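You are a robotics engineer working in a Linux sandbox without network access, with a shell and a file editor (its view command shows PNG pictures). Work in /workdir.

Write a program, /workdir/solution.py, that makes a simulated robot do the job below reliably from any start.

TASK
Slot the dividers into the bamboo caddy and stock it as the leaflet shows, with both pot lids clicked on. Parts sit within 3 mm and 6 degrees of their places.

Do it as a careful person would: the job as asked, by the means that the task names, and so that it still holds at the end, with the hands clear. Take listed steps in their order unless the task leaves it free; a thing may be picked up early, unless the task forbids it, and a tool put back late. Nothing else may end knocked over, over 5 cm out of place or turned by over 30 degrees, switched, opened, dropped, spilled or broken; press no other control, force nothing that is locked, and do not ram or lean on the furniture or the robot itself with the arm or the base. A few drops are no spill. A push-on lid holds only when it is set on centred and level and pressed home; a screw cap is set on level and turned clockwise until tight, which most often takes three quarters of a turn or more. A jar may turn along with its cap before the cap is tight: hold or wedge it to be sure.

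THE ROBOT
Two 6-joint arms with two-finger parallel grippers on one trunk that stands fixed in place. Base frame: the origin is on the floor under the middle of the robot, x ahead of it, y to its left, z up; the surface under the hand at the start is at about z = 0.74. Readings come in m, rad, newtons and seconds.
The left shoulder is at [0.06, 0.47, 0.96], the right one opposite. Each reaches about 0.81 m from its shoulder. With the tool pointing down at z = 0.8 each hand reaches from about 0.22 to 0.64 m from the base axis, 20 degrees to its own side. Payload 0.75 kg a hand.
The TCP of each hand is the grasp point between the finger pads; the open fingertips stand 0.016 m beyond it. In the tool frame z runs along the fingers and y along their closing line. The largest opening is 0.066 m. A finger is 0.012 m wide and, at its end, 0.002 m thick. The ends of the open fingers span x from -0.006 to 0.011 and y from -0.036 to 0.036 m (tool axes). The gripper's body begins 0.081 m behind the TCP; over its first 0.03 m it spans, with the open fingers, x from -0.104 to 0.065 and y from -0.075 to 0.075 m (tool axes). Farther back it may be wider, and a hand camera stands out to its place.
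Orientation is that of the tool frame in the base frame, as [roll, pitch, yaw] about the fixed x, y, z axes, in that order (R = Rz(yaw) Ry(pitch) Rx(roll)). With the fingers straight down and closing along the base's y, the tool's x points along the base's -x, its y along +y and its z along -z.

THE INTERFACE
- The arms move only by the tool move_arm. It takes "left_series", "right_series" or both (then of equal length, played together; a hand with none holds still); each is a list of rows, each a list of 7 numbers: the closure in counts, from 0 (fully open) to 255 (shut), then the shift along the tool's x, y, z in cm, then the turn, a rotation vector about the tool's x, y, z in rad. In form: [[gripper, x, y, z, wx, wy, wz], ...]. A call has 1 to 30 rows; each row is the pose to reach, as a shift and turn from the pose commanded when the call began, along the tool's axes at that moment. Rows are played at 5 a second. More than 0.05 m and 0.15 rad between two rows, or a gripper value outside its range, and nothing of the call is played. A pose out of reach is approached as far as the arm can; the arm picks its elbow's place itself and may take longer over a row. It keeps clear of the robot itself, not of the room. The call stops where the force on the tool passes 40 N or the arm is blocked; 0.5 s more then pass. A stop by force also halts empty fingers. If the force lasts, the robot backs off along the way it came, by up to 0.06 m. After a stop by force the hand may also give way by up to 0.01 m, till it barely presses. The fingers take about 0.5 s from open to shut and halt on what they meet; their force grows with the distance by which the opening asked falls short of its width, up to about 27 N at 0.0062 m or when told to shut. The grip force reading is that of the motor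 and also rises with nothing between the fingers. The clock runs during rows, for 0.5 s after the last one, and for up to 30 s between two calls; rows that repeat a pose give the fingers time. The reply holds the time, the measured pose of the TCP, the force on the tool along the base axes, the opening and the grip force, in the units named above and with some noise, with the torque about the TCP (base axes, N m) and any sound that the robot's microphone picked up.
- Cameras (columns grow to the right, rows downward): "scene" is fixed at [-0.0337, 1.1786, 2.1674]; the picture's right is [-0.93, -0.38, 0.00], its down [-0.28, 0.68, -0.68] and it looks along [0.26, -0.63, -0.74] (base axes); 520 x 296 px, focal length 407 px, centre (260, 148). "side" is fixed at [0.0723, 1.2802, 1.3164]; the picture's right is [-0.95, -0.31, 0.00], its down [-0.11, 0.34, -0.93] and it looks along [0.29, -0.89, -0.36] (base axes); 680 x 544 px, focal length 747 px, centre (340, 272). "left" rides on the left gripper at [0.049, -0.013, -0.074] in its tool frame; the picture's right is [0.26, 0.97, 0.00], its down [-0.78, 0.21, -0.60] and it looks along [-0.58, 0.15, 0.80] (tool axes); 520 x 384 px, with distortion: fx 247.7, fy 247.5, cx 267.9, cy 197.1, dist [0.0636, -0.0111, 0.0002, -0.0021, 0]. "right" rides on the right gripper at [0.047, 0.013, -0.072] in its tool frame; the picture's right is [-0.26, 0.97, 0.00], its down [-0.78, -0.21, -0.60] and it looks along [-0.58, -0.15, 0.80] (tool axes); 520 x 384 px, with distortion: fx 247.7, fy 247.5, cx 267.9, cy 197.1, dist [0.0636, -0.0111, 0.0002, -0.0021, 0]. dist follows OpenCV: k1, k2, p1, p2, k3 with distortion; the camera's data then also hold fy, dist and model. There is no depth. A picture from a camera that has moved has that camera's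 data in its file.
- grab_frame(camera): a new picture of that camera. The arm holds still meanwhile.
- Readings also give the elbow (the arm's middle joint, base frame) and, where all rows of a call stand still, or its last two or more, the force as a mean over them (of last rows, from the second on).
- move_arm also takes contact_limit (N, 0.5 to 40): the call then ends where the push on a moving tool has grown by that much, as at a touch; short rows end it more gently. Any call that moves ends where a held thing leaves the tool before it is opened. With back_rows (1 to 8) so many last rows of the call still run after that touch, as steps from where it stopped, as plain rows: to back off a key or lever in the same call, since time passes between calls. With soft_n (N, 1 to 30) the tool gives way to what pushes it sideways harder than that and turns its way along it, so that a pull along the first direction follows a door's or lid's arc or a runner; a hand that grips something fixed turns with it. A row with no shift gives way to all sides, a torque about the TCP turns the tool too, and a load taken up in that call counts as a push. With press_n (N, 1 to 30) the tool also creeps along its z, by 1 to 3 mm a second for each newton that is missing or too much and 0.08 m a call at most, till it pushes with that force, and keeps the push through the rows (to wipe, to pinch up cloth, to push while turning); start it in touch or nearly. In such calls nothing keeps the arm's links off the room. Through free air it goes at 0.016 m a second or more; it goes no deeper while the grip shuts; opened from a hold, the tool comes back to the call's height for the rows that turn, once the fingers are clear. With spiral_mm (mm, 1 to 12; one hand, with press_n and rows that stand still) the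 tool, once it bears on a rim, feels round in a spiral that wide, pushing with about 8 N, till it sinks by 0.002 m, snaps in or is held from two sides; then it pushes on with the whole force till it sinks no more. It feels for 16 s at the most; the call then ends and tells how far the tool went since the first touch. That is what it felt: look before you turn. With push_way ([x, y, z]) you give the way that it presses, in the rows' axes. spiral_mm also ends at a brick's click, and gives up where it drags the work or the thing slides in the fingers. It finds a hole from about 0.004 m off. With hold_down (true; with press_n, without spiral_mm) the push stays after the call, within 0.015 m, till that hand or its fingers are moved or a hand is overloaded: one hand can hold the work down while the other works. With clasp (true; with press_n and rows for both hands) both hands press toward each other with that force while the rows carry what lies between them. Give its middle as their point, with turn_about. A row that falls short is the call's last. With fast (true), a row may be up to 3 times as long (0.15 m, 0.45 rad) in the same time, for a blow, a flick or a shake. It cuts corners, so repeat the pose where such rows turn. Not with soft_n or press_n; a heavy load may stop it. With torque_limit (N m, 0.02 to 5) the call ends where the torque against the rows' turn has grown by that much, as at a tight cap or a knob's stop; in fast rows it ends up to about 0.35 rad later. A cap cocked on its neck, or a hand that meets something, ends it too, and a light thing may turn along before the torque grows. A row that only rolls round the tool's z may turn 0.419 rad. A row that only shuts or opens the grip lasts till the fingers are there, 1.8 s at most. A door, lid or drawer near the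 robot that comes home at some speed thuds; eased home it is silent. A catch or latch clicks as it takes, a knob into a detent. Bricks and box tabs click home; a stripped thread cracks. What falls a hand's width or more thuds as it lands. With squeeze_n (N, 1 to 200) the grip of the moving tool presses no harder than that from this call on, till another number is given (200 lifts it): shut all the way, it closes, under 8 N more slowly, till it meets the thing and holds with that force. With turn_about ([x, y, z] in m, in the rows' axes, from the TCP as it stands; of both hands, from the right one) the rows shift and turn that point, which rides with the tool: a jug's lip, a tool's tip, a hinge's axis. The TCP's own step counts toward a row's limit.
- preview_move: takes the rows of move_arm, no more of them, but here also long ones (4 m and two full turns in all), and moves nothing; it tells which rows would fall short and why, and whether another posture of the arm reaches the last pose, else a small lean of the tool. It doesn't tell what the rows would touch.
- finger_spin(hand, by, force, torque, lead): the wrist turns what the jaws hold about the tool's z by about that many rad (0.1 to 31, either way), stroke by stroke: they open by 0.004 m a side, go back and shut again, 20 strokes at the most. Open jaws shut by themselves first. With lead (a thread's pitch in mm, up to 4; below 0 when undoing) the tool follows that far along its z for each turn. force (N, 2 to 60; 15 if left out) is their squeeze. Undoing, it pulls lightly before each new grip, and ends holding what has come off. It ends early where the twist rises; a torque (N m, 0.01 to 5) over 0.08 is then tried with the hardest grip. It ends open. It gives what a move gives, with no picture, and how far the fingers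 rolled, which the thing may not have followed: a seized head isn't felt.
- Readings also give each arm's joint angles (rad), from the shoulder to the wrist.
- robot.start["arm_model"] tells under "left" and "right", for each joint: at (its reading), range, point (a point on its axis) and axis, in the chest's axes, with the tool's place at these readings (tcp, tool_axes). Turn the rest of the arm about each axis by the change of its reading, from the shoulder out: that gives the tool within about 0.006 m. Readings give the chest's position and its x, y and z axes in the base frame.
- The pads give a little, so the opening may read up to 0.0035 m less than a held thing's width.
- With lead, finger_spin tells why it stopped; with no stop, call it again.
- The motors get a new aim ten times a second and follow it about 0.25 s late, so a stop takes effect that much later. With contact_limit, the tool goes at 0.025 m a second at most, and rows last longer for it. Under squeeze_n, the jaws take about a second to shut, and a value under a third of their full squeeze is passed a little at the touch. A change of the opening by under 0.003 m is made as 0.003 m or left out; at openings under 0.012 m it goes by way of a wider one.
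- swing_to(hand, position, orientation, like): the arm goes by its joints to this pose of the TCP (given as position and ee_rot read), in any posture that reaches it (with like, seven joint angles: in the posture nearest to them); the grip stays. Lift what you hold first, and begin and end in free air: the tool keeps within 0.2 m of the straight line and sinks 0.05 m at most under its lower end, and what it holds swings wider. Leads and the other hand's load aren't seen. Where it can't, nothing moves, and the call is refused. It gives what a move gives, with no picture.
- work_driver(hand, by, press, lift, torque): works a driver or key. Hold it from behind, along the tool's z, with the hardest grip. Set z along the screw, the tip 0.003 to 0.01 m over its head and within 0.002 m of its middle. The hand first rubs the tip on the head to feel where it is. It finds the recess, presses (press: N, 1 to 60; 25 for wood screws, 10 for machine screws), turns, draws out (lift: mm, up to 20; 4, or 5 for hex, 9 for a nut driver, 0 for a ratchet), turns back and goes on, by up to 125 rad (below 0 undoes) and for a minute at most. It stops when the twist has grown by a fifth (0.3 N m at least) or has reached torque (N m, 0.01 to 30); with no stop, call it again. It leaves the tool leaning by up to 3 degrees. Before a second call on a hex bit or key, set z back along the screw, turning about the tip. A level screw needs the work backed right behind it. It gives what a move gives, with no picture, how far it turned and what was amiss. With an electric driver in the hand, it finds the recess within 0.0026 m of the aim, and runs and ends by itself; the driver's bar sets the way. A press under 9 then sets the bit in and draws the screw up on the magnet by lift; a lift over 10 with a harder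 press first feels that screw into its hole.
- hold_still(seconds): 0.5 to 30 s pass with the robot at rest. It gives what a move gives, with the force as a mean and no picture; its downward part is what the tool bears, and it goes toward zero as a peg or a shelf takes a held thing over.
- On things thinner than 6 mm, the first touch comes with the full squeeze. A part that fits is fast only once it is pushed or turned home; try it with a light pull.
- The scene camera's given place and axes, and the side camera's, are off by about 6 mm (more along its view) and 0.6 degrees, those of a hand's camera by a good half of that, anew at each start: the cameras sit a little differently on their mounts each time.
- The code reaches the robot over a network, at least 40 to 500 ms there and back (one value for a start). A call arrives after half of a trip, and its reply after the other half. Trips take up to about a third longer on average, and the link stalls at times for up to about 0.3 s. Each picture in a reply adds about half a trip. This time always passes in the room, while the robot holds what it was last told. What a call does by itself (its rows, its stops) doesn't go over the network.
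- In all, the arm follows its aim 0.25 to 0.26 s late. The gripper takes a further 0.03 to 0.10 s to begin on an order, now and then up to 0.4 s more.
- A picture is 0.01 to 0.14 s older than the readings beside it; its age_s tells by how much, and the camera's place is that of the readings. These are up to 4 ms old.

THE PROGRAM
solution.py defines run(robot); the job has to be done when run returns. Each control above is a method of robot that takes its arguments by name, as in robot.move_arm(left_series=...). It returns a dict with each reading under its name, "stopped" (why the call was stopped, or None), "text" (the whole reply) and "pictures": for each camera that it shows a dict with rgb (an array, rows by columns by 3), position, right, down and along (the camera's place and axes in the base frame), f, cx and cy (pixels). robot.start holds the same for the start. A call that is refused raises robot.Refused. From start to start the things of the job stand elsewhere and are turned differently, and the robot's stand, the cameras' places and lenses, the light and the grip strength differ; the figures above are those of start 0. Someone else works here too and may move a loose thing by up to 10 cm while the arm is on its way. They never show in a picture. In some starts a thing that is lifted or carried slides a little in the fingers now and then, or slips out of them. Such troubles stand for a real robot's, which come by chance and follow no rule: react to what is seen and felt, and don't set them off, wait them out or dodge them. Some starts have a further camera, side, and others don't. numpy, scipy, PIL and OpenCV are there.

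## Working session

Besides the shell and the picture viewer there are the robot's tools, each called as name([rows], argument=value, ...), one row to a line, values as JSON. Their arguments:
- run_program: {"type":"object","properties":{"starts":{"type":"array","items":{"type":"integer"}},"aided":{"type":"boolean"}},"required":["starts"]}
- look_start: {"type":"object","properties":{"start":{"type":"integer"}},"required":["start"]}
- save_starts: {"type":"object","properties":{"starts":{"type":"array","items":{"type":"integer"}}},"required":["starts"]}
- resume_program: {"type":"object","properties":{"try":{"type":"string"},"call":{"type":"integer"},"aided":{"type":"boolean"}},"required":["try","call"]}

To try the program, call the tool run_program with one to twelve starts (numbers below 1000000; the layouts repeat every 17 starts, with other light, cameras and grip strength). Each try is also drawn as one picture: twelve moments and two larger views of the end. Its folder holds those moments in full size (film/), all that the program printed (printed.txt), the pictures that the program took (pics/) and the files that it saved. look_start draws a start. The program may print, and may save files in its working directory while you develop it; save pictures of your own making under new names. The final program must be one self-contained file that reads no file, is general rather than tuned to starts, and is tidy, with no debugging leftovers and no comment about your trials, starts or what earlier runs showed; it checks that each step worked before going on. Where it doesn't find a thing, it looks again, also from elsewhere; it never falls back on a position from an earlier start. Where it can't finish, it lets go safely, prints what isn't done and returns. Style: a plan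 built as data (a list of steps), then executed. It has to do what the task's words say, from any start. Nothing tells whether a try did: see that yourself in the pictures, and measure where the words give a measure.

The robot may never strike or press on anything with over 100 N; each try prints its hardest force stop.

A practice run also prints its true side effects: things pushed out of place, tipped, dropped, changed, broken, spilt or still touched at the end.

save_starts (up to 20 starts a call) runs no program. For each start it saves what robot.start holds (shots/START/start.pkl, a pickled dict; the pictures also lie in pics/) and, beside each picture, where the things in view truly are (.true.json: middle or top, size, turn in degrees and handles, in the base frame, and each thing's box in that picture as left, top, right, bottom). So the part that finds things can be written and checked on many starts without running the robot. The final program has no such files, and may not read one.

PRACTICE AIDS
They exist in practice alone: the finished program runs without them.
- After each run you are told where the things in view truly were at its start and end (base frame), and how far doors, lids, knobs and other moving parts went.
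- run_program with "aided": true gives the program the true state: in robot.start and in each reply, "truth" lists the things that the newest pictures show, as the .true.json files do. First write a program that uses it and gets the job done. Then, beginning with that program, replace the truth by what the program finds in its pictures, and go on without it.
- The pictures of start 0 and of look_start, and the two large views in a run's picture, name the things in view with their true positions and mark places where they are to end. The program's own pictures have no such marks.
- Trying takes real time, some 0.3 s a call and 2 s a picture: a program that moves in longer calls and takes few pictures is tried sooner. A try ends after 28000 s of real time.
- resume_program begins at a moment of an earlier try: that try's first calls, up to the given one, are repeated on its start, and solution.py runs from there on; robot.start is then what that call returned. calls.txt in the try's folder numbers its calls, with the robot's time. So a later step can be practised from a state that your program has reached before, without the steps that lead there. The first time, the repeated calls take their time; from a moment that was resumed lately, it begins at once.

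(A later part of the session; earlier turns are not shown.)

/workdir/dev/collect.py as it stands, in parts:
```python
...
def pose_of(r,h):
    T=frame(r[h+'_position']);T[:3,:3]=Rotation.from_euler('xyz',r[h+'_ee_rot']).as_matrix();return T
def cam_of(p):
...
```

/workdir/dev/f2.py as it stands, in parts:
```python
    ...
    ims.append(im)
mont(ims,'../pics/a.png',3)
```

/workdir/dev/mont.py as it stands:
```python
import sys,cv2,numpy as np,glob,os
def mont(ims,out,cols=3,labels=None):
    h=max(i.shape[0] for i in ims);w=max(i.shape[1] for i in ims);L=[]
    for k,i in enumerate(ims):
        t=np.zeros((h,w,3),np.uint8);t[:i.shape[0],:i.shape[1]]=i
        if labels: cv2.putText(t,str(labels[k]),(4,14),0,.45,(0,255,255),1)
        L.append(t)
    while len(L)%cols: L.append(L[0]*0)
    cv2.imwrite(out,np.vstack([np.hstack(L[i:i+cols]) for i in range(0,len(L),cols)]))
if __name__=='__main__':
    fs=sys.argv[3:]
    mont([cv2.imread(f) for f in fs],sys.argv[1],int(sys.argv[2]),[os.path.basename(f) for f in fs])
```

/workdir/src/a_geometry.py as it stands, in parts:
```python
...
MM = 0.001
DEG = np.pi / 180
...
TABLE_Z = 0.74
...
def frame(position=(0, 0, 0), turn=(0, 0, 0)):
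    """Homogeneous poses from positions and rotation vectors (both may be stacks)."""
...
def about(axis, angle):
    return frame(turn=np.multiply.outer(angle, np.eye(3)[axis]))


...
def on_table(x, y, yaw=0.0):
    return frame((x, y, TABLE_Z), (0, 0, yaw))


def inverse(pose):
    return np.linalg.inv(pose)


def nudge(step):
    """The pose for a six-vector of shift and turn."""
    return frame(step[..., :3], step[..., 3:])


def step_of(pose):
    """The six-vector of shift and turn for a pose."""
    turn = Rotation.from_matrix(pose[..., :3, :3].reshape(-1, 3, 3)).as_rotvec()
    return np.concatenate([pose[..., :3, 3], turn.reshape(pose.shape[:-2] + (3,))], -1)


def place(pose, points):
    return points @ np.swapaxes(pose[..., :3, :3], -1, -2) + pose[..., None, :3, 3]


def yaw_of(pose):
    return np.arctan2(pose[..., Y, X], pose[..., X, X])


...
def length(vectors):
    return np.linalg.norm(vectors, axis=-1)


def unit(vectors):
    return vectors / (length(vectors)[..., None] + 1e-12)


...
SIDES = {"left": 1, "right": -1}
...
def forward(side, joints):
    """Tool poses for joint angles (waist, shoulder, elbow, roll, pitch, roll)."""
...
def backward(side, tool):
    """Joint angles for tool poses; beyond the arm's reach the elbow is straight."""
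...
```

```bash
cd /workdir; cat > src/b_shapes.py <<'E'

# ------------------------------------------------------------------ shapes
# Sizes are in mm here. A shape's origin is the middle of its foot.

# Red, green and blue of a level face, as multiples of the grey table's.
COLOURS = {
    "table": (1, 1, 1), "white": (1.45, 1.42, 1.36), "grey": (0.9, 0.88, 0.85), "black": (0.42, 0.42, 0.43),
    "hand": (0.3, 0.3, 0.3), "bamboo": (1.2, 0.9, 0.46), "beech": (1.25, 0.93, 0.58), "walnut": (0.9, 0.52, 0.3),
    "teal": (0.3, 0.42, 0.42), "blue": (0.55, 0.82, 1.2), "yellow": (1.35, 1.12, 0.38), "green": (0.52, 1.02, 0.58),
    "pink": (1.42, 0.88, 1.05), "purple": (0.78, 0.48, 1.0), "orange": (1.5, 0.9, 0.48),
}
EDGE_STEP = 1.5 * MM


class Solid:
    """A convex body: its planes, and samples of its edges (point, step, both normals)."""

    def __init__(self, colour, corners):
        self.colour = np.array(COLOURS[colour], float)
        self.corners = np.array(corners, float) * MM
        hull = ConvexHull(self.corners)
        self.planes, face = np.unique(hull.equations.round(6) + 0.0, axis=0, return_inverse=True)
        face, samples = face.ravel(), []
        for one, corner in np.argwhere(face[:, None] < face[hull.neighbors]):
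            start, end = self.corners[np.delete(hull.simplices[one], corner)]
            normals = self.planes[face[[one, hull.neighbors[one, corner]]], :3]
            count = max(1, round(length(end - start) / EDGE_STEP))
            step = (end - start) / count
            samples += [[start + (i + 0.5) * step, step, *normals] for i in range(count)]
        self.edges = np.array(samples)


class Shape:
    """A rigid body made of convex solids."""

    def __init__(self, *solids):
        self.solids = solids
        self.edges = np.concatenate([solid.edges for solid in solids])
        self.corners = np.concatenate([solid.corners for solid in solids])
        self.low, self.high = self.corners.min(0), self.corners.max(0)
        self.middle, self.radius = (self.low + self.high) / 2, length(self.high - self.low) / 2
        self.height = self.high[Z]
        self.points = self.edges[::4, 0]

    def distance(self, points):
        """About how far points lie outside the shape; below zero inside."""
        return np.min([(points @ s.planes[:, :3].T + s.planes[:, 3]).max(-1) for s in self.solids], 0)

    def cast(self, origin, rays):
        """Depth, colour and normal of what each ray meets first."""
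        depth, colour, normal = np.full(len(rays), np.inf), np.zeros(rays.shape), np.zeros(rays.shape)
        near = np.flatnonzero(length(np.cross(self.middle - origin, unit(rays))) < self.radius)
        for solid in self.solids:
            slope = rays[near] @ solid.planes[:, :3].T + 1e-12
            crossing = -(solid.planes[:, :3] @ origin + solid.planes[:, 3]) / slope
            entries = np.where(slope < 0, crossing, -np.inf)
            entry = entries.max(1)
            hit = (entry > 0) & (entry < np.where(slope > 0, crossing, np.inf).min(1)) & (entry < depth[near])
            depth[near[hit]], colour[near[hit]] = entry[hit], solid.colour
            normal[near[hit]] = solid.planes[entries[hit].argmax(1), :3]
        return depth, colour, normal


def block(colour, xs, ys, zs):
    return Solid(colour, list(itertools.product(xs, ys, zs)))


def lathe(colour, *profile):
    """A round solid through the given (radius, height) pairs."""
    angles = np.arange(32) * 2 * np.pi / 32
    return Solid(colour, [(r * np.cos(a), r * np.sin(a), z) for r, z in profile for a in angles])


def board(*outline):
    """A piece of a divider from its outline of (x, z) pairs."""
    return Solid("walnut", [(x, y, z) for x, z in outline for y in (-2.5, 2.5)])


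def span(half):
    return -half, half


FLOOR = 5
PITCH = 50
CADDY = Shape(
    block("bamboo", span(108.5), span(57.5), (0, FLOOR)),
    *[block("bamboo", span(108.5), (52.5 * s, 57.5 * s), (0, 44)) for s in (-1, 1)],
    *[block("bamboo", (103.5 * s, 108.5 * s), span(57.5), (0, 44)) for s in (-1, 1)],
    *[block("bamboo", (x0 * s, x1 * s), (48.5 * t, 52.5 * t), (0, 44))
      for x0, x1 in ((3, 47), (53, 103.5)) for s in (-1, 1) for t in (-1, 1)],
    *[block("bamboo", (99.5 * s, 103.5 * s), (3 * t, 52.5 * t), (0, 44)) for s in (-1, 1) for t in (-1, 1)])
LONG_DIVIDER = Shape(
    board((-100, 0), (100, 0), (102.5, 2.5), (102.5, 18), (-102.5, 18), (-102.5, 2.5)),
    *[board((3 * s, 0), (47 * s, 0), (47 * s, 34), (45 * s, 36), (5 * s, 36), (3 * s, 34)) for s in (-1, 1)],
    *[board((53 * s, 3), (102.5 * s, 3), (102.5 * s, 33.5), (100 * s, 36), (55 * s, 36), (53 * s, 34))
      for s in (-1, 1)])
SHORT_DIVIDER = Shape(
    board((-51.5, 18), (51.5, 18), (51.5, 33.5), (49, 36), (-49, 36), (-51.5, 33.5)),
    *[board((5 * s, 0), (49 * s, 0), (51.5 * s, 2.5), (51.5 * s, 33), (3 * s, 33), (3 * s, 2)) for s in (-1, 1)])
REST_FLOOR = 6
REST_PITCH = 40
LONG_REST = Shape(block("beech", span(60), span(22), (0, REST_FLOOR)),
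                  *[block("beech", span(60), (3 * s, 8 * s), (0, 16)) for s in (-1, 1)])
SHORT_REST = Shape(block("beech", span(40), span(62), (0, REST_FLOOR)),
                   *[block("beech", span(40), (y + 3 * s, y + 8 * s), (0, 16))
                     for y in (-REST_PITCH, 0, REST_PITCH) for s in (-1, 1)])
PLUG = 8
LID = Shape(lathe("beech", (16.5, 0), (16.5, PLUG)), lathe("beech", (20.5, PLUG), (20.5, 13)),
            lathe("beech", (8, 13), (8, 28)))
LEAFLET = Shape(Solid("white", [(x, y + dy, z) for x in span(210) for y, z in ((-96, 0), (90, 265)) for dy in (0, 3)]))
PLATFORM = Shape(block("hand", (-400, 175), span(700), (0, 60)))


def bottle(colour):
    return Shape(lathe(colour, (19, 0), (19, 64), (12, 73)), lathe(colour, (11.75, 73), (11.75, 90)))


def carton(colour):
    return Shape(block(colour, span(20), span(20), (0, 60)))


def pot(colour):
    return Shape(lathe(colour, (20, 0), (20, 58)), lathe("grey", (17, 57), (17, 58.05)))


@functools.lru_cache(maxsize=64)
def fingers(opening_mm):
    """Both fingers in the tool frame."""
    wedge = [(-1.08, 0, 15.96), (8.76, 0, 15.96), (-1.08, 2, 15.96), (8.76, 2, 15.96),
             (24.23, 6.03, -40), (-20.44, 5.17, -40), (20.28, 25.82, -40), (-20.44, 25.82, -40)]
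    knuckle = [(x * s, y, z) for x, z in ((25.5, -39), (30.5, -46), (31.5, -62)) for y in (4, 26) for s in (-1, 1)]
    return Shape(*[Solid("hand", [(x, (y + opening_mm / 2) * s, z) for x, y, z in part])
                   for part in (wedge, knuckle) for s in (-1, 1)])


HAND_BODY = Shape(block("hand", span(33), span(75), (-130, -62)), block("hand", (33, 65), span(28), (-115, -66)),
                  block("hand", (-104, -55), span(24), (-135, -86)), block("hand", span(40), span(35), (-235, -130)))

E
cat > src/c_vision.py <<'E'

# ---------------------------------------------------------------- pictures

OPPONENT = np.array([[1, 1, 1], [1, -1, 0], [0.5, 0.5, -1]], np.float32).T * np.float32([1 / 3, 1, 1])
GRID = 4 * MM
GRID_X, GRID_Y = np.meshgrid(np.arange(0.1, 0.95, GRID), np.arange(-0.72, 0.72, GRID))


def tones(rgb):
    """Brightness and two hue values, all logarithmic and zero for the table."""
    return np.log((np.maximum(rgb, 0) + 0.08) / 1.08).astype(np.float32) @ OPPONENT


def hue_gap(seen, expected):
    """Squared difference of hue and saturation, in units of what light and lens do to them."""
    strength = length(expected[..., 1:])
    way = unit(expected[..., 1:] + 1e-6)
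    gap = seen[..., 1:] - expected[..., 1:]
    paler = (gap * way).sum(-1) / (0.06 + 0.25 * strength)
    other = (gap[..., 0] * way[..., 1] - gap[..., 1] * way[..., 0]) / (0.06 + 0.07 * strength)
    return paler ** 2 + other ** 2


def camera_pose(picture):
    axes = np.array([picture["right"], picture["down"], picture["along"]]).T
    return frame(picture["position"], Rotation.from_matrix(axes).as_rotvec())


class View:
    """A hand camera's picture, freed from distortion and scaled to the table's colour."""

    def __init__(self, side, picture, mount, opening):
        self.side, self.mount = side, mount
        self.fingers = fingers(round(opening / MM, 1))
        camera = camera_pose(picture)
        self.joints = backward(side, camera @ inverse(mount))
        self.lens = np.array([[picture["f"], 0, picture["cx"] - 0.5],
                              [0, picture.get("fy", picture["f"]), picture["cy"] - 0.5], [0, 0, 1]])
        self.size = picture["rgb"].shape[1::-1]
        maps = cv2.initUndistortRectifyMap(self.lens, np.array(picture.get("dist", np.zeros(5)), float), None,
                                           self.lens, self.size, cv2.CV_32FC1)
        self.rgb = cv2.remap(picture["rgb"].astype(np.float32), *maps, cv2.INTER_CUBIC)
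        self.framed = cv2.erode(cv2.remap(np.ones(self.size[::-1], np.uint8), *maps, cv2.INTER_NEAREST),
                                np.ones((5, 5)), borderValue=0) > 0
        self.clear = self.framed & ~self.outline(self.fingers, inverse(mount), margin=12)
        self.rgb /= self.table_colour(camera)

    def project(self, points):
        image = points @ self.lens.T
        return image[..., :2] / np.maximum(image[..., 2:], 1e-3)

    def rays(self, pixels):
        return np.concatenate([pixels, np.ones(pixels.shape[:-1] + (1,))], -1) @ inverse(self.lens).T

    def outline(self, shape, pose, margin):
        """The pixels that a shape covers, at a pose in the camera's frame."""
        mask = np.zeros(self.size[::-1], np.uint8)
        for solid in shape.solids:
            points = place(pose, solid.edges[:, 0])
            points = points[points[:, Z] > 4 * MM]
            if len(points) > 2:
                cv2.fillConvexPoly(mask, cv2.convexHull(self.project(points).astype(np.int32)), 1)
        return cv2.dilate(mask, np.ones((2 * margin + 1,) * 2)) > 0

    def sample(self, image, pixels):
        pixels = pixels.astype(np.float32)
        return cv2.remap(image.astype(np.float32), pixels[..., 0], pixels[..., 1], cv2.INTER_LINEAR)

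    def table_colour(self, camera):
        """The median of the grey pixels where the table should be."""
        rows, columns = np.nonzero(self.clear[::4, ::4])
        rays = self.rays(4 * np.stack([columns, rows], -1)) @ camera[:3, :3].T
        spots = camera[:3, 3] + rays * (TABLE_Z - camera[Z, 3]) / np.minimum(rays[:, Z:], -1e-3)
        rgb = self.rgb[4 * rows, 4 * columns]
        grey = (np.ptp(rgb, axis=1) < 0.25 * rgb.max(1)) & (rgb.max(1) > 45)
        on_top = grey & (np.abs(spots[:, :2] - (0.45, 0)) < (0.22, 0.58)).all(1)
        return np.median(rgb[on_top if on_top.sum() > 100 else grey if grey.any() else ...], 0)

    def likeness(self, colour):
        """How much each pixel looks like a colour, from 0 to 1."""
        seen, expected = tones(cv2.GaussianBlur(self.rgb, (0, 0), 0.8)), tones(np.array(COLOURS[colour]))
        like = np.exp(-0.25 * hue_gap(seen, expected))
        if length(expected[1:]) < 0.15:
            like *= np.clip(seen[..., 0] / (0.7 * expected[0]), 0, 1)
        return like.astype(np.float32)

    def from_above(self, image, camera, height):
        """The image laid onto the level grid at a height, and a weight for each cell."""
        cells = np.array([[GRID, 0, GRID_X.min()], [0, GRID, GRID_Y.min()], [0, 0, height], [0, 0, 1]])
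        warp = self.lens @ inverse(camera)[:3] @ cells
        laid = cv2.warpPerspective(np.dstack([image, self.clear]).astype(np.float32), warp, GRID_X.shape[::-1],
                                   flags=cv2.INTER_LINEAR | cv2.WARP_INVERSE_MAP)
        away = np.dstack([GRID_X, GRID_Y, np.full(GRID_X.shape, height)]) - camera[:3, 3]
        return laid[..., 0], laid[..., 1] * (away @ camera[:3, Z] > 0.03) * (0.25 / np.maximum(length(away), 0.25)) ** 3


# --------------------------------------------------- what the robot believes

# Standard deviations: of an arm's model (offset, sag and wobble of the joints, the camera's mount) ...
JOINT_OFFSET = np.array([1, 1, 1, 4, 4, 4]) * DEG
JOINT_SAG = np.array([0, 1.5, 1.5, 3, 3, 3]) * DEG
JOINT_WOBBLE = np.array([0.06, 0.06, 0.06, 0.12, 0.12, 0.12]) * DEG
MOUNT_ERROR = np.array([2 * MM, 2 * MM, 5 * MM, 0.2 * DEG, 0.2 * DEG, 0.3 * DEG])


def spread(flat, height, lean, yaw):
    """Standard deviations of a pose, from mm and degrees."""
    return np.array([flat * MM, flat * MM, height * MM, lean * DEG, lean * DEG, yaw * DEG])


# ... and of what one picture tells about a thing, however many edges it shows.
PICTURE_ERROR = spread(0.15, 0.3, 0.2, 0.1)
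SIDE_STEP = 2
SEEN = 0.4


@dataclass(eq=False)
class Thing:
    name: str
    kind: str
    colour: str
    shape: Shape
    slot: slice = None      # its error's place in the filter's state
    base: np.ndarray = None  # its pose in its carrier's frame; None until it is found
    carrier: object = None   # None for the table, a side for that hand, or another thing


class Edges:
    """The visible edges of one thing in one picture, and the picture's own edges near them."""

    def __init__(self, view, thing, poses, up, doubt):
        pose = poses[thing]
        local = thing.shape.edges
        point = place(pose, local[:, 0])
        step, first, second = np.moveaxis(local[:, 1:] @ pose[:3, :3].T, 1, 0)
        front = [(normal * point).sum(1) < 0 for normal in (first, second)]
        pixel = view.project(point)
        tangent = view.project(point + step) - pixel
        keep = (front[0] != front[1]) | (front[0] & front[1] & ((first * second).sum(1) < 0.6))
        keep &= (point[:, Z] > 0.02) & (pixel > 0).all(1) & (pixel < np.array(view.size) - 1).all(1)
        keep &= np.arange(len(point)) * 0.618034 % 1 < length(tangent) / 4
        if thing.kind == "fingers":
            keep &= local[:, 0, Z] > -0.02
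        elif thing.carrier not in SIDES:
            keep &= local[:, 0, Z] > 3 * MM
        local, point, pixel, tangent = local[keep, 0], point[keep], pixel[keep], unit(tangent[keep])
        across = tangent[:, ::-1] * (1, -1)

        offsets = np.array([0, -SIDE_STEP, SIDE_STEP])[:, None, None]
        depth, colour = self.render(view.rays(pixel + offsets * across).reshape(-1, 3), poses, up)
        depth, expected = depth.reshape(3, -1), tones(colour).reshape(3, -1, 3)[1:]
        keep = (depth[0] > point[:, Z] - 1.5 * MM) & (depth.min(0) > point[:, Z] - 0.02)
        keep &= length(expected[1] - expected[0]) > 0.12
        keep &= view.framed[pixel[:, 1].astype(int), pixel[:, 0].astype(int)]
        local, point, pixel, tangent, across = (a[keep] for a in (local, point, pixel, tangent, across))
        self.count = len(point)
        if not self.count:
            return

        pull = across * np.diag(view.lens)[:2] / point[:, Z:]
        pull = np.column_stack([pull, -(pull * point[:, :2]).sum(1) / point[:, Z]]) @ pose[:3, :3]
        self.slopes = np.hstack([pull, np.cross(local, pull)])
        self.doubt = np.sqrt(np.einsum("ni,ij,nj->n", self.slopes, doubt, self.slopes))
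        self.pixel, self.across = pixel, across
        self.search(view, pixel, tangent, across, expected[:, keep])

    @staticmethod
    def render(rays, poses, up):
        """Depth and shaded colour along the camera's rays."""
        depth, colour = np.full(len(rays), np.inf), np.ones(rays.shape)
        for thing, pose in poses.items():
            back = inverse(pose)
            hit, paint, normal = thing.shape.cast(back[:3, 3], rays @ back[:3, :3].T)
            nearer = hit < depth
            depth[nearer] = hit[nearer]
            shade = 0.72 + 0.28 * normal[nearer] @ back[:3, :3] @ up if thing.kind != "fingers" else np.ones(nearer.sum())
            colour[nearer] = paint[nearer] * shade[:, None]
        return depth, colour

    def search(self, view, pixel, tangent, across, expected):
        """Find the steps in colour across each edge, and rate them against the expected colours."""
        reach = int(min(30, 3 * self.doubt.max() + 3)) + SIDE_STEP + 1
        steps = np.arange(-reach, reach + 1)
        lines = pixel[:, None] + steps[:, None] * across[:, None]
        profile = np.mean([view.sample(view.rgb, lines + k * tangent[:, None]) for k in (-1.5, 0, 1.5)], 0)
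        change = length(gaussian_filter1d(profile @ OPPONENT, 0.8, axis=1, order=1) * (1, 1.3, 1.3))
        inner = np.arange(SIDE_STEP + 1, len(steps) - SIDE_STEP - 1)
        before, peak, after = (change[:, inner + k] for k in (-1, 0, 1))
        self.offsets = steps[inner] + np.clip((before - after) / (2 * (before - 2 * peak + after) - 1e-9), -0.5, 0.5)
        seen = [tones(profile[:, inner + k]) for k in (-SIDE_STEP, SIDE_STEP)]
        expected = expected[:, :, None]
        contrast, wanted = seen[1] - seen[0], expected[1] - expected[0]
        agreement = (contrast * wanted).sum(-1) / (wanted ** 2).sum(-1)
        self.quality = ((peak >= before) & (peak > after) & (peak > 0.012)) * np.clip(2.5 * agreement, 0, 1)
        self.quality *= np.exp(-0.12 * (hue_gap(seen[0], expected[0]) + hue_gap(seen[1], expected[1])))

    def match(self, shift, narrowing):
        """Information and pull on the thing's pose, from the edges near where a shift would put it."""
        width = np.clip(self.doubt * narrowing, 0.7, 12)[:, None]
        weight = self.quality * np.exp(-0.5 * ((self.offsets - (self.slopes @ shift)[:, None]) / width) ** 2)
        self.support = np.mean(weight.sum(1) > 0.15)
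        weight /= (weight.sum(1, keepdims=True) + 0.25) * (1.5 * width) ** 2
        self.weight = weight
        return self.slopes.T @ (self.slopes * weight.sum(1)[:, None]), self.slopes.T @ (weight * self.offsets).sum(1)


class World:
    """The filter: poses of the things, and how each arm truly stands for given readings."""

    def __init__(self, things):
        self.things = things
        arm = np.concatenate([JOINT_OFFSET, JOINT_SAG, JOINT_WOBBLE, MOUNT_ERROR])
        self.arm_slot = {side: np.arange(24).reshape(4, 6) + 24 * i for i, side in enumerate(SIDES)}
        for i, thing in enumerate(things):
            thing.slot = slice(48 + 6 * i, 54 + 6 * i)
        self.cov = np.diag(np.concatenate([arm, arm, np.zeros(6 * len(things))]) ** 2)
        self.state = np.zeros(len(self.cov))
        self.joints = {side: np.zeros(6) for side in SIDES}
        self.pictured = dict(self.joints)

    def joint_error(self, side, joints, state=None):
        """What has to be added to the joints' readings."""
        state = self.state if state is None else state
        offset, sag, wobble, _ = np.moveaxis(state[..., self.arm_slot[side]], -2, 0)
        heights = (forward(side, joints[..., None, :] + 0.01 * np.eye(7, 6)) @ (-0.02, 0, -0.09, 1))[..., Z]
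        return offset + wobble + sag * (heights[..., 6:] - heights[..., :6]) / 0.01

    def tool(self, side, joints=None, state=None):
        joints = self.joints[side] if joints is None else joints
        return forward(side, joints + self.joint_error(side, joints, state))

    def camera(self, view, state=None):
        state = self.state if state is None else state
        return self.tool(view.side, view.joints, state) @ view.mount @ nudge(state[..., self.arm_slot[view.side][3]])

    def pose(self, thing, view=None, state=None):
        state = self.state if state is None else state
        own = thing.base if thing.slot is None else thing.base @ nudge(state[..., thing.slot])
        if thing.carrier in SIDES:
            return self.tool(thing.carrier, view.joints if view and view.side == thing.carrier else None, state) @ own
        return own if thing.carrier is None else self.pose(thing.carrier, view, state) @ own

    def found(self):
        return [thing for thing in self.things if thing.base is not None]

    def put(self, thing, pose, doubt, carrier=None):
        """Start the belief about a thing afresh, from a pose in the base frame."""
        holder = np.eye(4) if carrier is None else self.tool(carrier) if carrier in SIDES else self.pose(carrier)
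        thing.base, thing.carrier = inverse(holder) @ pose, carrier
        self.state[thing.slot] = self.cov[thing.slot] = self.cov[:, thing.slot] = 0
        self.loosen(thing, doubt)

    def loosen(self, thing, doubt):
        is_round = thing.kind in ("bottle", "pot", "lid")
        self.cov[thing.slot, thing.slot] += np.diag(doubt * [1, 1, 1, 1, 1, not is_round]) ** 2

    def arrive(self, view):
        """The wobble of the last picture fades as the joints move on."""
        wobble = self.arm_slot[view.side][2]
        left = np.exp(-length(view.joints - self.pictured[view.side]) / 0.5)
        self.pictured[view.side] = view.joints
        self.state[wobble] *= left
        self.cov[wobble] *= left
        self.cov[:, wobble] *= left
        self.cov[wobble, wobble] += (1 - left ** 2) * JOINT_WOBBLE ** 2

    def linearised(self, view, things):
        """How the things' poses, as the camera sees them, change with the state."""
        states = self.state + 1e-5 * np.eye(len(self.state) + 1, len(self.state))
        back = inverse(self.camera(view, states))
        poses = [back @ self.pose(thing, view, states) for thing in things]
        return np.vstack([step_of(inverse(pose[-1]) @ pose[:-1]).T / 1e-5 for pose in poses])

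    def update(self, slopes, information, pull, slack):
        """Fold in a measurement of poses in the camera's frame, given in information form."""
        shared = self.cov @ slopes.T
        gain = shared @ inverse(np.eye(len(slopes)) + information @ (slopes @ shared + slack))
        self.state += gain @ pull
        self.cov -= gain @ information @ shared.T
        self.cov = (self.cov + self.cov.T) / 2

    def hint(self, view, thing, pose, doubt):
        """Take in that a picture seems to show a thing at a pose in the base frame."""
        information = np.diag(doubt ** -2.0)
        gap = step_of(inverse(self.pose(thing, view)) @ pose)
        self.update(self.linearised(view, [thing]), information, information @ gap, 0)

    def measure(self, view, things, with_fingers=False):
        """Fit things to a picture's edges. Gives the share of edges found, for each thing in view."""
        self.arrive(view)
        hand = Thing("fingers", "fingers", "hand", view.fingers, base=np.eye(4), carrier=view.side)
        things, support = list(things) + [hand] * with_fingers, {}
        while things:
            edges, measurement = self.fit(view, things, hand)
            support.update({thing: found.support for thing, found in edges.items()})
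            things = [thing for thing in edges if support[thing] >= SEEN]
            if things and len(things) == len(edges):
                self.update(*measurement)
                self.last_edges = edges
                break
        return support

    def fit(self, view, things, hand):
        """Pull the things' edges onto the picture's, within an ever narrower band."""
        state, edges, measurement = self.state, {}, None
        slopes = dict(zip(things, np.split(self.linearised(view, things), len(things))))
        for narrowings in ((1.5, 1, 0.7, 0.5, 0.35, 0.25), (0.25, 0.15, 0.1, 0.05, 0, 0), (0, 0, 0)):
            back = inverse(self.camera(view, state))
            poses = {thing: back @ self.pose(thing, view, state) for thing in self.found() + [hand]}
            edges = {thing: Edges(view, thing, poses, back[:3, Z], slopes[thing] @ self.cov @ slopes[thing].T)
                     for thing in things}
            edges = {thing: found for thing, found in edges.items() if found.count >= 15}
            if not edges:
                break
            stacked = np.vstack([slopes[thing] for thing in edges])
            slack = np.diag(np.tile(PICTURE_ERROR, len(edges)) ** 2)
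            prior = stacked @ self.cov @ stacked.T + slack
            start = stacked @ (state - self.state)
            shift = start
            for narrowing in narrowings:
                parts = [found.match(own, narrowing)
                         for found, own in zip(edges.values(), (shift - start).reshape(-1, 6))]
                information = block_diag(*[part[0] for part in parts])
                pull = np.concatenate([part[1] for part in parts]) + information @ start
                push = np.linalg.solve(np.eye(len(prior)) + information @ prior, pull)
                shift = prior @ push
            state = self.state + self.cov @ stacked.T @ push
            measurement = stacked, information, pull, slack
        return edges, measurement

    def locate(self, thing, views, around=None, reach=np.inf):
        """Where on the table the pictures show a thing's colour in its shape: a score and the pose."""
        shape = thing.shape
        top = min(shape.height, 0.09)
        heights = top * np.array([0.2, 0.45, 0.7, 0.92])
        layers = np.zeros((2,) + GRID_X.shape + (4,), np.float32)
        for view in views:
            like, camera = view.likeness(thing.colour), self.camera(view)
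            for level, height in enumerate(heights):
                laid, weight = view.from_above(like, camera, TABLE_Z + height)
                layers[..., level] += laid * weight, weight
        layers = layers[0] / (layers[1] + 0.03)
        cells = np.dstack([GRID_X, GRID_Y, np.full(GRID_X.shape, TABLE_Z + 5 * MM)])
        free = length(cells[..., :2] - (0 if around is None else around[:2])) < reach
        for other in self.found():
            if other is not thing and other.carrier is None and other.kind in ("caddy", "divider", "rest", "lid", "pot"):
                local = place(inverse(self.pose(other)), cells)[..., :2]
                free &= (np.abs(local) > other.shape.high[:2] + (0.012 if thing.kind != other.kind else 0.025)).any(-1)
        best = -1, None
        period = {"box": 90, "divider": 180, "caddy": 180}.get(thing.kind, 1)
        turn = min(15, round(GRID / shape.radius / DEG * 1.5))
        for yaw in (np.arange(-130, -50, 4) if thing.kind == "leaflet" else np.arange(0, period, turn)) * DEG:
            stencil = self.stencil(thing, heights, yaw)
            rim = len(stencil) // 2
            score = cv2.matchTemplate(np.pad(layers, ((rim, rim), (rim, rim), (0, 0))), stencil, cv2.TM_CCORR) * free
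            cell = np.unravel_index(score.argmax(), score.shape)
            if score[cell] > best[0]:
                best = score[cell], on_table(GRID_X[cell], GRID_Y[cell], yaw)
        return best

    @staticmethod
    def stencil(thing, heights, yaw):
        """Weights that count a thing's cross sections for it and the band round them against it."""
        steps = np.arange(-int(thing.shape.radius / GRID) - 6, int(thing.shape.radius / GRID) + 7) * GRID
        cells = np.stack(np.meshgrid(steps, steps, heights), -1) @ about(Z, yaw)[:3, :3]
        if thing.kind == "caddy":
            gap = (np.abs(cells[..., :2]) - thing.shape.high[:2]).max(-1)
        else:
            gap = thing.shape.distance(cells)
        inside, band = np.clip(0.5 - gap / GRID, 0, 1), (gap > 4 * MM) & (gap < 16 * MM)
        return (inside / inside.sum() - band / band.sum()).astype(np.float32)


def make_things():
    things = [Thing("caddy", "caddy", "bamboo", CADDY), Thing("leaflet", "leaflet", "white", LEAFLET),
              Thing("long divider", "divider", "walnut", LONG_DIVIDER)]
    things += [Thing(f"short divider {i}", "divider", "walnut", SHORT_DIVIDER) for i in (1, 2, 3)]
    things += [Thing("long rest", "rest", "beech", LONG_REST), Thing("short rest", "rest", "beech", SHORT_REST)]
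    things += [Thing(name, "bottle", colour, bottle(colour)) for name, colour in
               (("shampoo", "blue"), ("conditioner", "yellow"), ("shower gel", "green"), ("lotion", "pink"))]
    things += [Thing(name, "box", colour, carton(colour)) for name, colour in
               (("shower cap box", "purple"), ("bath cube box", "orange"))]
    things += [Thing(name, "pot", colour, pot(colour)) for name, colour in (("swab pot", "white"), ("pad pot", "black"))]
    return things + [Thing(f"lid {i}", "lid", "beech", LID) for i in (1, 2)]

E
cat > dev/lib.py <<'E'
import sys,pickle,time,glob,os
sys.path.insert(0,'/workdir/dev')
for _f in sorted(glob.glob('/workdir/src/*.py')): exec(compile(open(_f).read(),_f,'exec'))
from mont import mont
np.set_printoptions(precision=2,suppress=True,linewidth=170)
ALIAS={'caddy':'bamboo caddy','shampoo':'mini shampoo','conditioner':'mini conditioner','shower gel':'mini shower gel','lotion':'mini lotion','pad pot':'cotton pad pot','lid':'pot lid','long rest':'slotted rest','short rest':'slotted rest'}
def tname(t): n=t.name.rstrip(' 123');return ALIAS.get(n,n)
def tpose(k): return frame([*k['centre'][:2],k['foot_top_z'][0]],(0,0,k['yaw']*DEG))
def nearest(K,t,pose):
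    c=[k for k in K if k['name']==tname(t)]
    return min(c,key=lambda k:length(np.array(k['centre'][:2])-pose[:2,3])) if c else None
def load(s,run='008'):
    L,K=pickle.load(open(f'/workdir/runs/{run}_start{s}/log.pkl','rb'));M={l[1]:l[2] for l in L if l[0]=='mount'};V=[]
    for l in L:
        if l[0]=='pic': v=View(l[1],l[3],M[l[1]],.066);v.tag=l[2];V.append(v)
    return V,K
def draw(w,v,things=None,k=1,gain=120):
    im=cv2.resize(np.clip(v.rgb[...,::-1]*gain,0,255).astype(np.uint8),None,fx=k,fy=k,interpolation=cv2.INTER_CUBIC)
    hand=Thing('fingers','fingers','hand',v.fingers,base=np.eye(4),carrier=v.side);back=inverse(w.camera(v))
    poses={t:back@w.pose(t,v) for t in w.found()+[hand]}
    for t in things or poses:
        e=Edges(v,t,poses,back[:3,Z],np.zeros((6,6)))
        if e.count:
            e.match(np.zeros(6),0)
            for p,g in zip(e.pixel,e.weight.sum(1)): cv2.circle(im,tuple(((p+.5)*k-.5).round().astype(int).tolist()),0 if k<3 else 1,(0,255,0) if g>.34 else (0,0,255),-1)
    return im
E
cat > dev/v1.py <<'E'
from lib import *
def calibrate(V,K=None,verbose=True):
    w=World(make_things());T={t.name:t for t in w.things};c=T['caddy']
    S=[v for v in V if v.tag=='survey'];C=[v for v in V if v.tag=='caddy']
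    sc,p=w.locate(c,S);w.put(c,p,spread(25,.3,.05,6))
    if verbose: print('caddy',round(sc,2),p[:2,3],yaw_of(p)/DEG)
    for v in C:
        sc,p=w.locate(c,[v],w.pose(c)[:3,3],.07);p=p@about(Z,np.pi*round((yaw_of(w.pose(c))-yaw_of(p))/np.pi))
        w.arrive(v);w.hint(v,c,p,spread(6,6,6,4));r=w.measure(v,[c],True)
        if verbose: print('  ',v.side,round(sc,2),{t.name:round(x,2) for t,x in r.items()},w.pose(c)[:3,3]*1e3,(w.state[w.arm_slot[v.side][0]]/DEG))
    return w,T,S,C
if __name__=='__main__':
    s=int(sys.argv[1]);t0=time.time();V,K=load(s);print(time.time()-t0)
    w,T,S,C=calibrate(V);print(time.time()-t0,[k for k in K if 'caddy' in k['name']][0]['centre'])
    mont([draw(w,v) for v in C+S[4:5]],'../pics/a.png',3)
E
cd dev; python v1.py 0
```

```text
0.3868589401245117
caddy 0.44 [0.49 0.03] 105.0
   left 0.46 {'caddy': np.float64(0.72), 'fingers': np.float64(0.56)} [482.94  44.85 739.99] [ 0.02 -0.48 -0.25 -1.81  1.37  1.27]
   left 0.5 {'caddy': np.float64(0.63), 'fingers': np.float64(0.86)} [484.31  55.88 740.  ] [-0.09 -0.73 -0.91 -3.09  3.15  0.14]
   left 0.48 {'caddy': np.float64(0.34), 'fingers': np.float64(0.89)} [485.19  56.18 739.99] [-0.26 -0.81 -0.69 -2.86  2.91  0.35]
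   left 0.56 {'caddy': np.float64(0.56), 'fingers': np.float64(0.86)} [488.32  53.79 739.98] [-0.36 -0.72 -0.72 -2.54  2.35  2.15]
   right 0.56 {'caddy': np.float64(0.96), 'fingers': np.float64(0.94)} [480.49  46.38 739.98] [-0.23  0.05 -0.07  2.5   0.32 -4.13]
   right 0.5 {'caddy': np.float64(0.97), 'fingers': np.float64(0.88)} [480.51  47.21 739.98] [ 0.02  0.06 -0.08  2.13  0.1  -3.34]
   right 0.54 {'caddy': np.float64(0.89), 'fingers': np.float64(0.76)} [478.82  46.12 739.98] [ 0.26 -0.07  0.25  1.88  0.03 -2.36]
   right 0.53 {'caddy': np.float64(0.93), 'fingers': np.float64(0.64)} [478.52  45.93 739.98] [ 0.3  -0.11  0.26  1.85  0.05 -2.2 ]
11.133207321166992 [0.489, 0.038, 0.762]
```

View /workdir/pics/a.png

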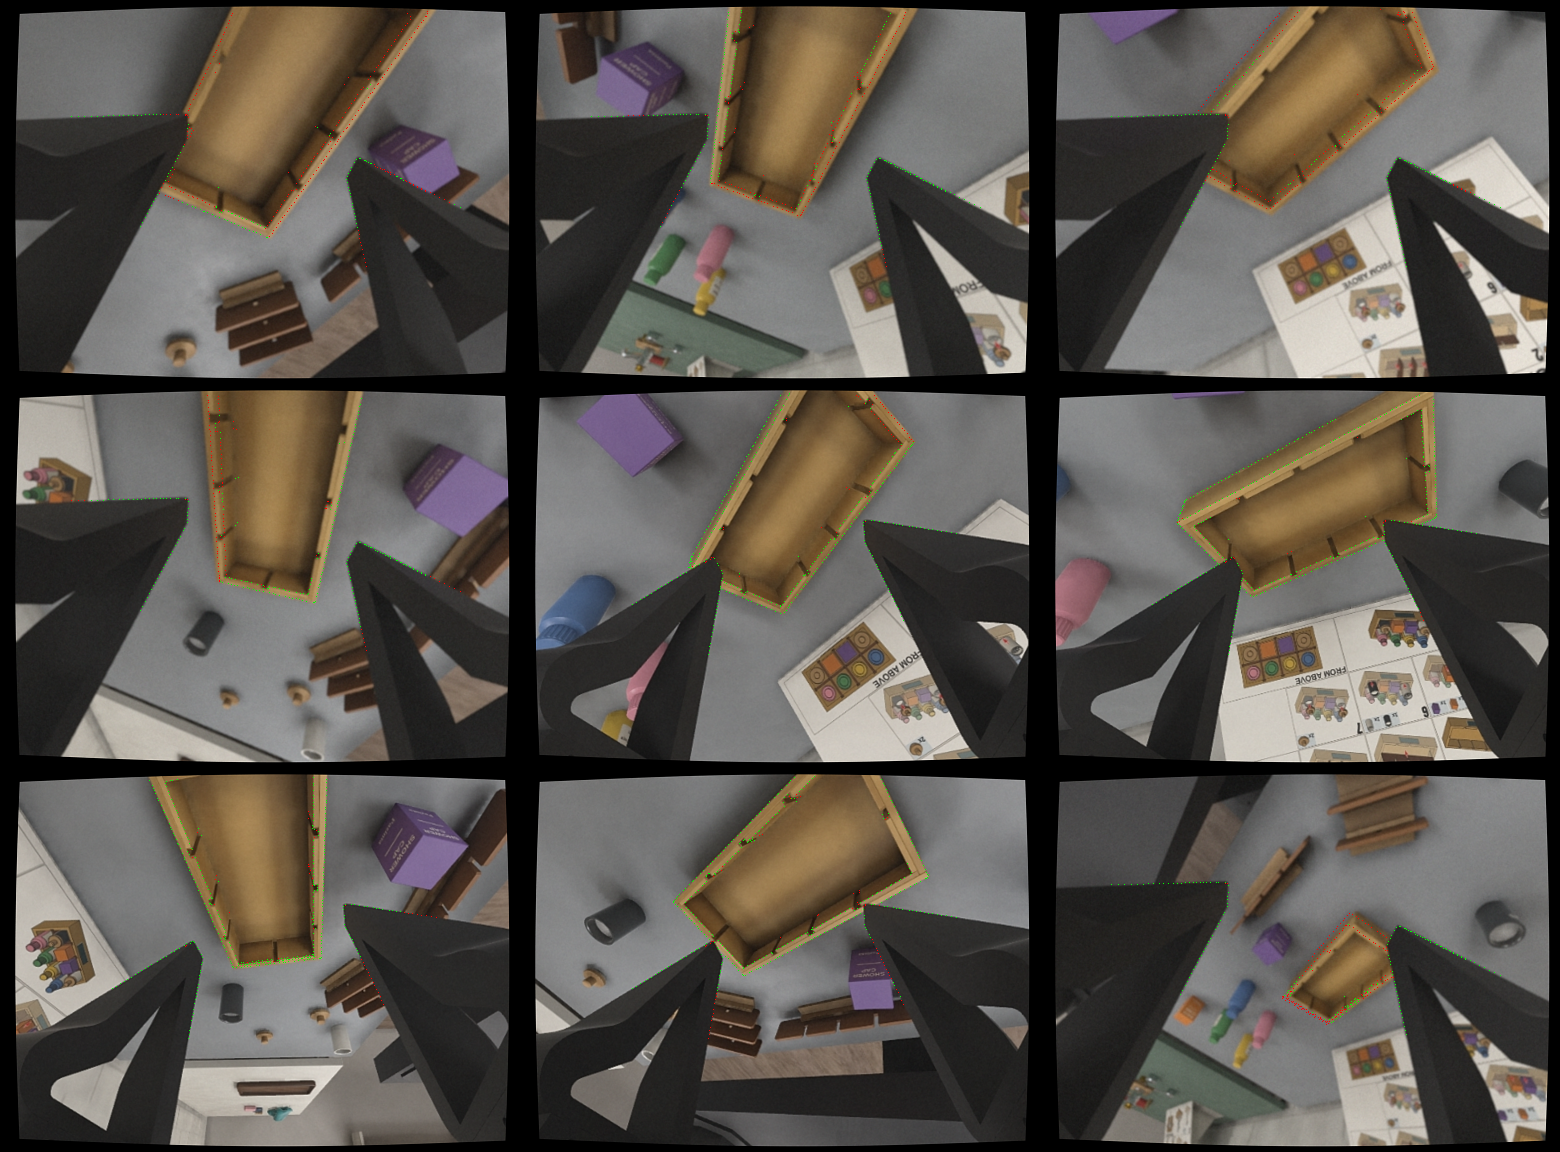

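```bash
cd /workdir; python - <<'E'
s=open('src/c_vision.py').read()
s=s.replace("""        self.quality *= np.exp(-0.12 * (hue_gap(seen[0], expected[0]) + hue_gap(seen[1], expected[1])))
""","""        self.quality *= np.exp(-0.12 * (hue_gap(seen[0], expected[0]) + hue_gap(seen[1], expected[1])))
        self.distinct = (length(wanted[..., 1:]) > 0.1) | (np.abs(wanted[..., 0]) > 0.4)
""")
s=s.replace("""        self.support = np.mean(weight.sum(1) > 0.15)
""","""        weight *= np.where(self.distinct, 1, np.minimum(1, (1.2 / width) ** 2))
        self.support = np.mean(weight.sum(1) > 0.15)
""")
s=s.replace("((1.5, 1, 0.7, 0.5, 0.35, 0.25), (0.25, 0.15, 0.1, 0.05, 0, 0), (0, 0, 0))","(np.geomspace(1.5, 0.3, 8), np.geomspace(0.4, 0.04, 12), np.geomspace(0.08, 0.01, 6))")
s=s.replace("self.support = np.mean(weight.sum(1) > 0.15)","self.support = float(np.mean(weight.sum(1) > 0.15))")
open('src/c_vision.py','w').write(s)
E
cd dev; for s in 0 3 4 5 7 10 15; do python v1.py $s | sed 's/caddy.: //;s/fingers.: //'; done 2>&1 | cut -c1-110
```

```text
0.48555898666381836
caddy 0.44 [0.49 0.03] 105.0
   left 0.46 {'0.72, '0.56} [485.24  50.74 739.99] [ 0.12 -0.51 -0.26 -2.98  1.77  1.06]
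   left 0.51 {'0.88, '0.85} [487.24  46.82 739.99] [-0.27 -1.02 -0.71 -1.64  1.4  -1.13]
   left 0.5 {'0.96, '0.9} [487.38  47.41 739.96] [-0.32 -1.4  -0.15 -1.56  0.9  -1.42]
   left 0.59 {'0.92, '0.87} [488.14  48.52 739.95] [-0.48 -1.3   0.07 -1.5   0.91 -1.49]
   right 0.56 {'0.96, '0.94} [483.39  43.78 739.95] [-0.17  0.05 -0.05  1.79  0.09 -1.08]
   right 0.49 {'0.97, '0.88} [483.34  43.74 739.96] [-0.06  0.06 -0.09  1.61  0.09 -0.85]
   right 0.56 {'0.9, '0.76} [482.79  43.12 739.95] [-0.02 -0.02  0.09  1.67  0.1  -0.8 ]
   right 0.53 {'0.93, '0.64} [482.72  43.03 739.95] [-0.02 -0.04  0.08  1.66  0.15 -0.8 ]
11.697272777557373 [0.489, 0.038, 0.762]
0.4881746768951416
caddy 0.43 [ 0.54 -0.02] 78.0
   left 0.5 {'0.95, '0.67} [517.55 -33.75 740.  ] [-0.34 -0.07  0.    3.45  1.58  1.93]
   left 0.58 {'0.91, '0.9} [517.54 -24.95 740.  ] [-1.15  0.02 -0.5   3.84  3.02  0.09]
   left 0.49 {'0.96, '0.8} [516.92 -25.32 740.  ] [-1.15 -0.03 -0.41  3.91  2.96 -0.08]
   left 0.49 {'0.97, '0.79} [517.   -25.53 740.  ] [-1.13 -0.04 -0.37  3.91  2.89  0.06]
   right 0.54 {'0.86, '0.79} [522.39 -20.28 740.  ] [-0.53 -0.36 -0.01  1.32  1.63 -0.11]
   right 0.46 {'0.95, '0.71} [524.46 -18.99 739.99] [-0.47 -0.22 -0.48  1.61  1.63 -1.02]
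   right 0.56 {'0.92, '0.81} [524.11 -19.49 739.97] [-0.46 -0.46  0.24  1.56  1.28 -0.91]
   right 0.47 {'0.82, '0.77} [523.97 -19.57 739.97] [-0.57 -0.41  0.05  1.63  1.45 -0.93]
11.475533246994019 [0.528, -0.021, 0.762]
0.41414499282836914
caddy 0.38 [0.51 0.02] 114.0
   left 0.44 {'0.11, '0.73} [521.4   -4.23 740.  ] [-0.62 -0.29 -0.04 -1.19  1.61  8.02]
   left 0.52 {'0.95, '0.78} [529.33   8.7  740.  ] [ 0.09  0.14 -0.32 -1.27 -2.19 -0.06]
   left 0.49 {'0.95, '0.91} [528.36   8.58 740.  ] [ 0.12  0.21 -0.33 -1.12 -2.11 -0.52]
   left 0.61 {'0.95, '0.79} [528.57   8.22 740.  ] [ 0.11  0.27 -0.44 -1.08 -2.01 -0.48]
   right 0.61 {'0.93, '0.63} [514.71  -5.76 739.99] [ 0.55  0.12 -0.24 -3.11  2.44 -3.17]
   right 0.51 {'0.94, '0.92} [517.85  -2.43 739.99] [ 0.36  0.21 -0.24 -2.96  1.52 -4.03]
   right 0.6 {'0.94, '0.75} [518.    -2.2  739.99] [ 0.4   0.14 -0.02 -3.    1.3  -4.2 ]
   right 0.49 {'0.93, '0.81} [518.49  -1.72 739.98] [ 0.4   0.26 -0.22 -3.01  1.39 -4.28]
11.492397785186768 [0.518, 0.005, 0.762]
0.4066169261932373
caddy 0.46 [0.4  0.08] 89.99999999999999
   left 0.41 {'0.9, '0.56} [413.83  80.81 740.  ] [ 0.04 -0.42 -0.21 -1.13 -0.33  0.54]
   left 0.52 {'0.79, '0.75} [415.56  80.75 739.95] [-0.11 -1.27  0.17 -1.06 -0.73  0.82]
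   left 0.49 {'0.88, '0.7} [417.65  77.21 739.93] [ 0.2  -0.67 -0.12 -0.97 -1.37 -0.5 ]
   left 0.61 {'0.88, '0.52} [415.94  78.17 739.92] [ 0.31 -1.03  0.05 -1.   -1.46 -1.03]
   right 0.56 {'0.6, '0.88} [399.63  62.35 739.91] [ 2.03  0.34 -0.49 -1.48 -1.63  6.91]
   right 0.47 {'0.44, '0.51} [395.36  58.31 739.88] [ 1.76  0.11 -0.69 -0.61 -0.34  6.31]
   right 0.58 {'0.57, '0.74} [395.92  58.63 739.87] [ 1.45 -0.04 -0.64  0.32 -0.29  4.85]
   right 0.5 {'0.39, '0.87} [396.4   59.13 739.86] [ 1.42  0.06 -0.72  0.31 -0.19  4.61]
11.320764541625977 [0.409, 0.08, 0.762]
0.3968648910522461
caddy 0.41 [ 0.47 -0.01] 171.0
   left 0.42 {'0.96, '0.87} [464.1  -9.2 740. ] [-0.09 -0.1   0.    1.08  1.92  1.88]
   left 0.42 {'0.94, '0.81} [463.88  -8.38 740.  ] [-0.08  0.04 -0.35  1.02  2.36  2.35]
   left 0.55 {'0.9, '0.88} [463.4   -8.51 739.99] [-0.08  0.07 -0.48  1.11  2.53  2.17]
   left 0.54 {'0.95, '0.68} [463.18  -8.35 739.99] [-0.09  0.03 -0.46  1.11  2.55  2.15]
   right 0.49 {'0.96, '0.73} [468.38  -4.03 739.99] [ 0.58 -0.06  0.15 -1.14 -0.23 -1.21]
   right 0.6 {'0.95, '0.75} [467.09  -5.24 739.99] [ 0.59 -0.15  0.33 -1.15 -0.17 -1.07]
   right 0.45 {'0.95, '0.66} [466.73  -5.67 740.  ] [ 0.74 -0.16  0.25 -1.37  0.04 -0.96]
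   right 0.44 {'0.94, '0.72} [467.72  -5.04 740.  ] [ 0.74 -0.04  0.07 -1.44  0.12 -1.11]
10.721726417541504 [0.471, -0.005, 0.762]
0.3834984302520752
caddy 0.44 [ 0.38 -0.02] 89.99999999999999
   left 0.44 {'0.77, '0.6} [376.29 -13.49 739.99] [-0.09 -0.35 -0.11 -2.04  3.    0.57]
   left 0.52 {'0.74, '0.53} [376.3  -14.24 739.99] [ 0.   -0.34 -0.13 -2.02  3.11  3.14]
   left 0.52 {'0.88, '0.77} [377.5  -12.26 739.97] [-0.08 -0.36 -0.16 -2.04  2.92  1.22]
   left 0.51 {'0.94, '0.69} [377.29 -11.93 739.97] [-0.02 -0.49 -0.07 -2.14  2.79  0.87]
   right 0.51 {'0.91, '0.84} [372.89 -14.92 739.96] [ 0.15  0.12 -0.08  0.36  1.17  2.97]
   right 0.51 {'0.92, '0.74} [373.04 -15.18 739.98] [ 0.3   0.48 -0.21 -0.01  1.3   2.2 ]
   right 0.54 {'0.79, '0.7} [372.26 -15.65 739.98] [ 0.39  0.35 -0.09 -0.01  1.23  2.53]
   right 0.44 {'0.85, '0.58} [372.71 -15.36 739.98] [ 0.36  0.45 -0.21 -0.03  1.32  2.38]
10.79247260093689 [0.379, -0.019, 0.762]
0.3921315670013428
caddy 0.36 [ 0.52 -0.08] 0.0
   left 0.53 {'0.85, '0.89} [510.28 -98.43 740.  ] [-0.38 -0.01  0.08  2.87  1.03  2.12]
   left 0.47 {'0.96, '0.82} [508.88 -98.88 740.  ] [-0.42  0.    0.08  3.28  1.07  1.32]
   left 0.58 {'0.95, '0.89} [507.13 -96.62 740.03] [-0.59  0.01  0.1   3.43  1.58  0.66]
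   left 0.5 {'0.95, '0.95} [506.73 -96.76 740.02] [-0.56 -0.    0.12  3.4   1.6   0.67]
   right 0.51 {'0.95, '0.8} [509.27 -95.07 740.02] [ 1.47  0.05  0.12 -4.46  1.35 -1.99]
   right 0.56 {'0.93, '0.91} [509.06 -95.18 740.03] [ 1.55  0.32 -0.38 -4.67  1.79 -2.  ]
   right 0.44 {'0.96, '0.65} [510.43 -94.19 740.05] [ 1.5   0.4  -0.64 -4.58  1.72 -2.47]
   right 0.45 {'0.95, '0.85} [510.89 -93.88 740.05] [ 1.51  0.43 -0.68 -4.58  1.69 -2.58]
10.74563980102539 [0.516, -0.091, 0.762]
```

```bash
cd /workdir/dev; cat > v2.py <<'E'
from lib import *
ims=[]
for s,idx in((5,(0,3,4,5,6,7)),(4,(0,)),(10,(0,1))):
    V,K=load(s);C=[v for v in V if v.tag=='caddy'];k=[k for k in K if 'caddy' in k['name']][0]
    for i in idx:
        v=C[i];w=World(make_things());c=w.things[0];w.put(c,tpose(k),spread(25,.3,.05,6))
        sc,p=w.locate(c,[v],w.pose(c)[:3,3],.07);p=p@about(Z,np.pi*round((yaw_of(w.pose(c))-yaw_of(p))/np.pi))
        w.arrive(v);w.hint(v,c,p,spread(6,6,6,4));a=draw(w,v,[c]);r=w.measure(v,[c],True);print(s,i,list(r.values()));b=draw(w,v)
        b[(a[...,2]==255)&(a[...,1]==0)|(a[...,1]==255)&(a[...,2]==0)]=(255,255,0);ims.append(b)
mont(ims,'../pics/a.png',3)
E
python v2.py
```

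```text
5 0 [0.8952095808383234, 0.5689655172413793]
5 3 [0.9129032258064517, 0.7387387387387387]
5 4 [0.5870786516853933, 0.8677685950413223]
5 5 [0.9138381201044387, 0.6446280991735537]
5 6 [0.6796116504854369, 0.768595041322314]
5 7 [0.7952127659574468, 0.8925619834710744]
4 0 [0.10372340425531915, 0.7333333333333333]
10 0 [0.7687074829931972, 0.6]
10 1 [0.6422018348623854, 0.525]
```

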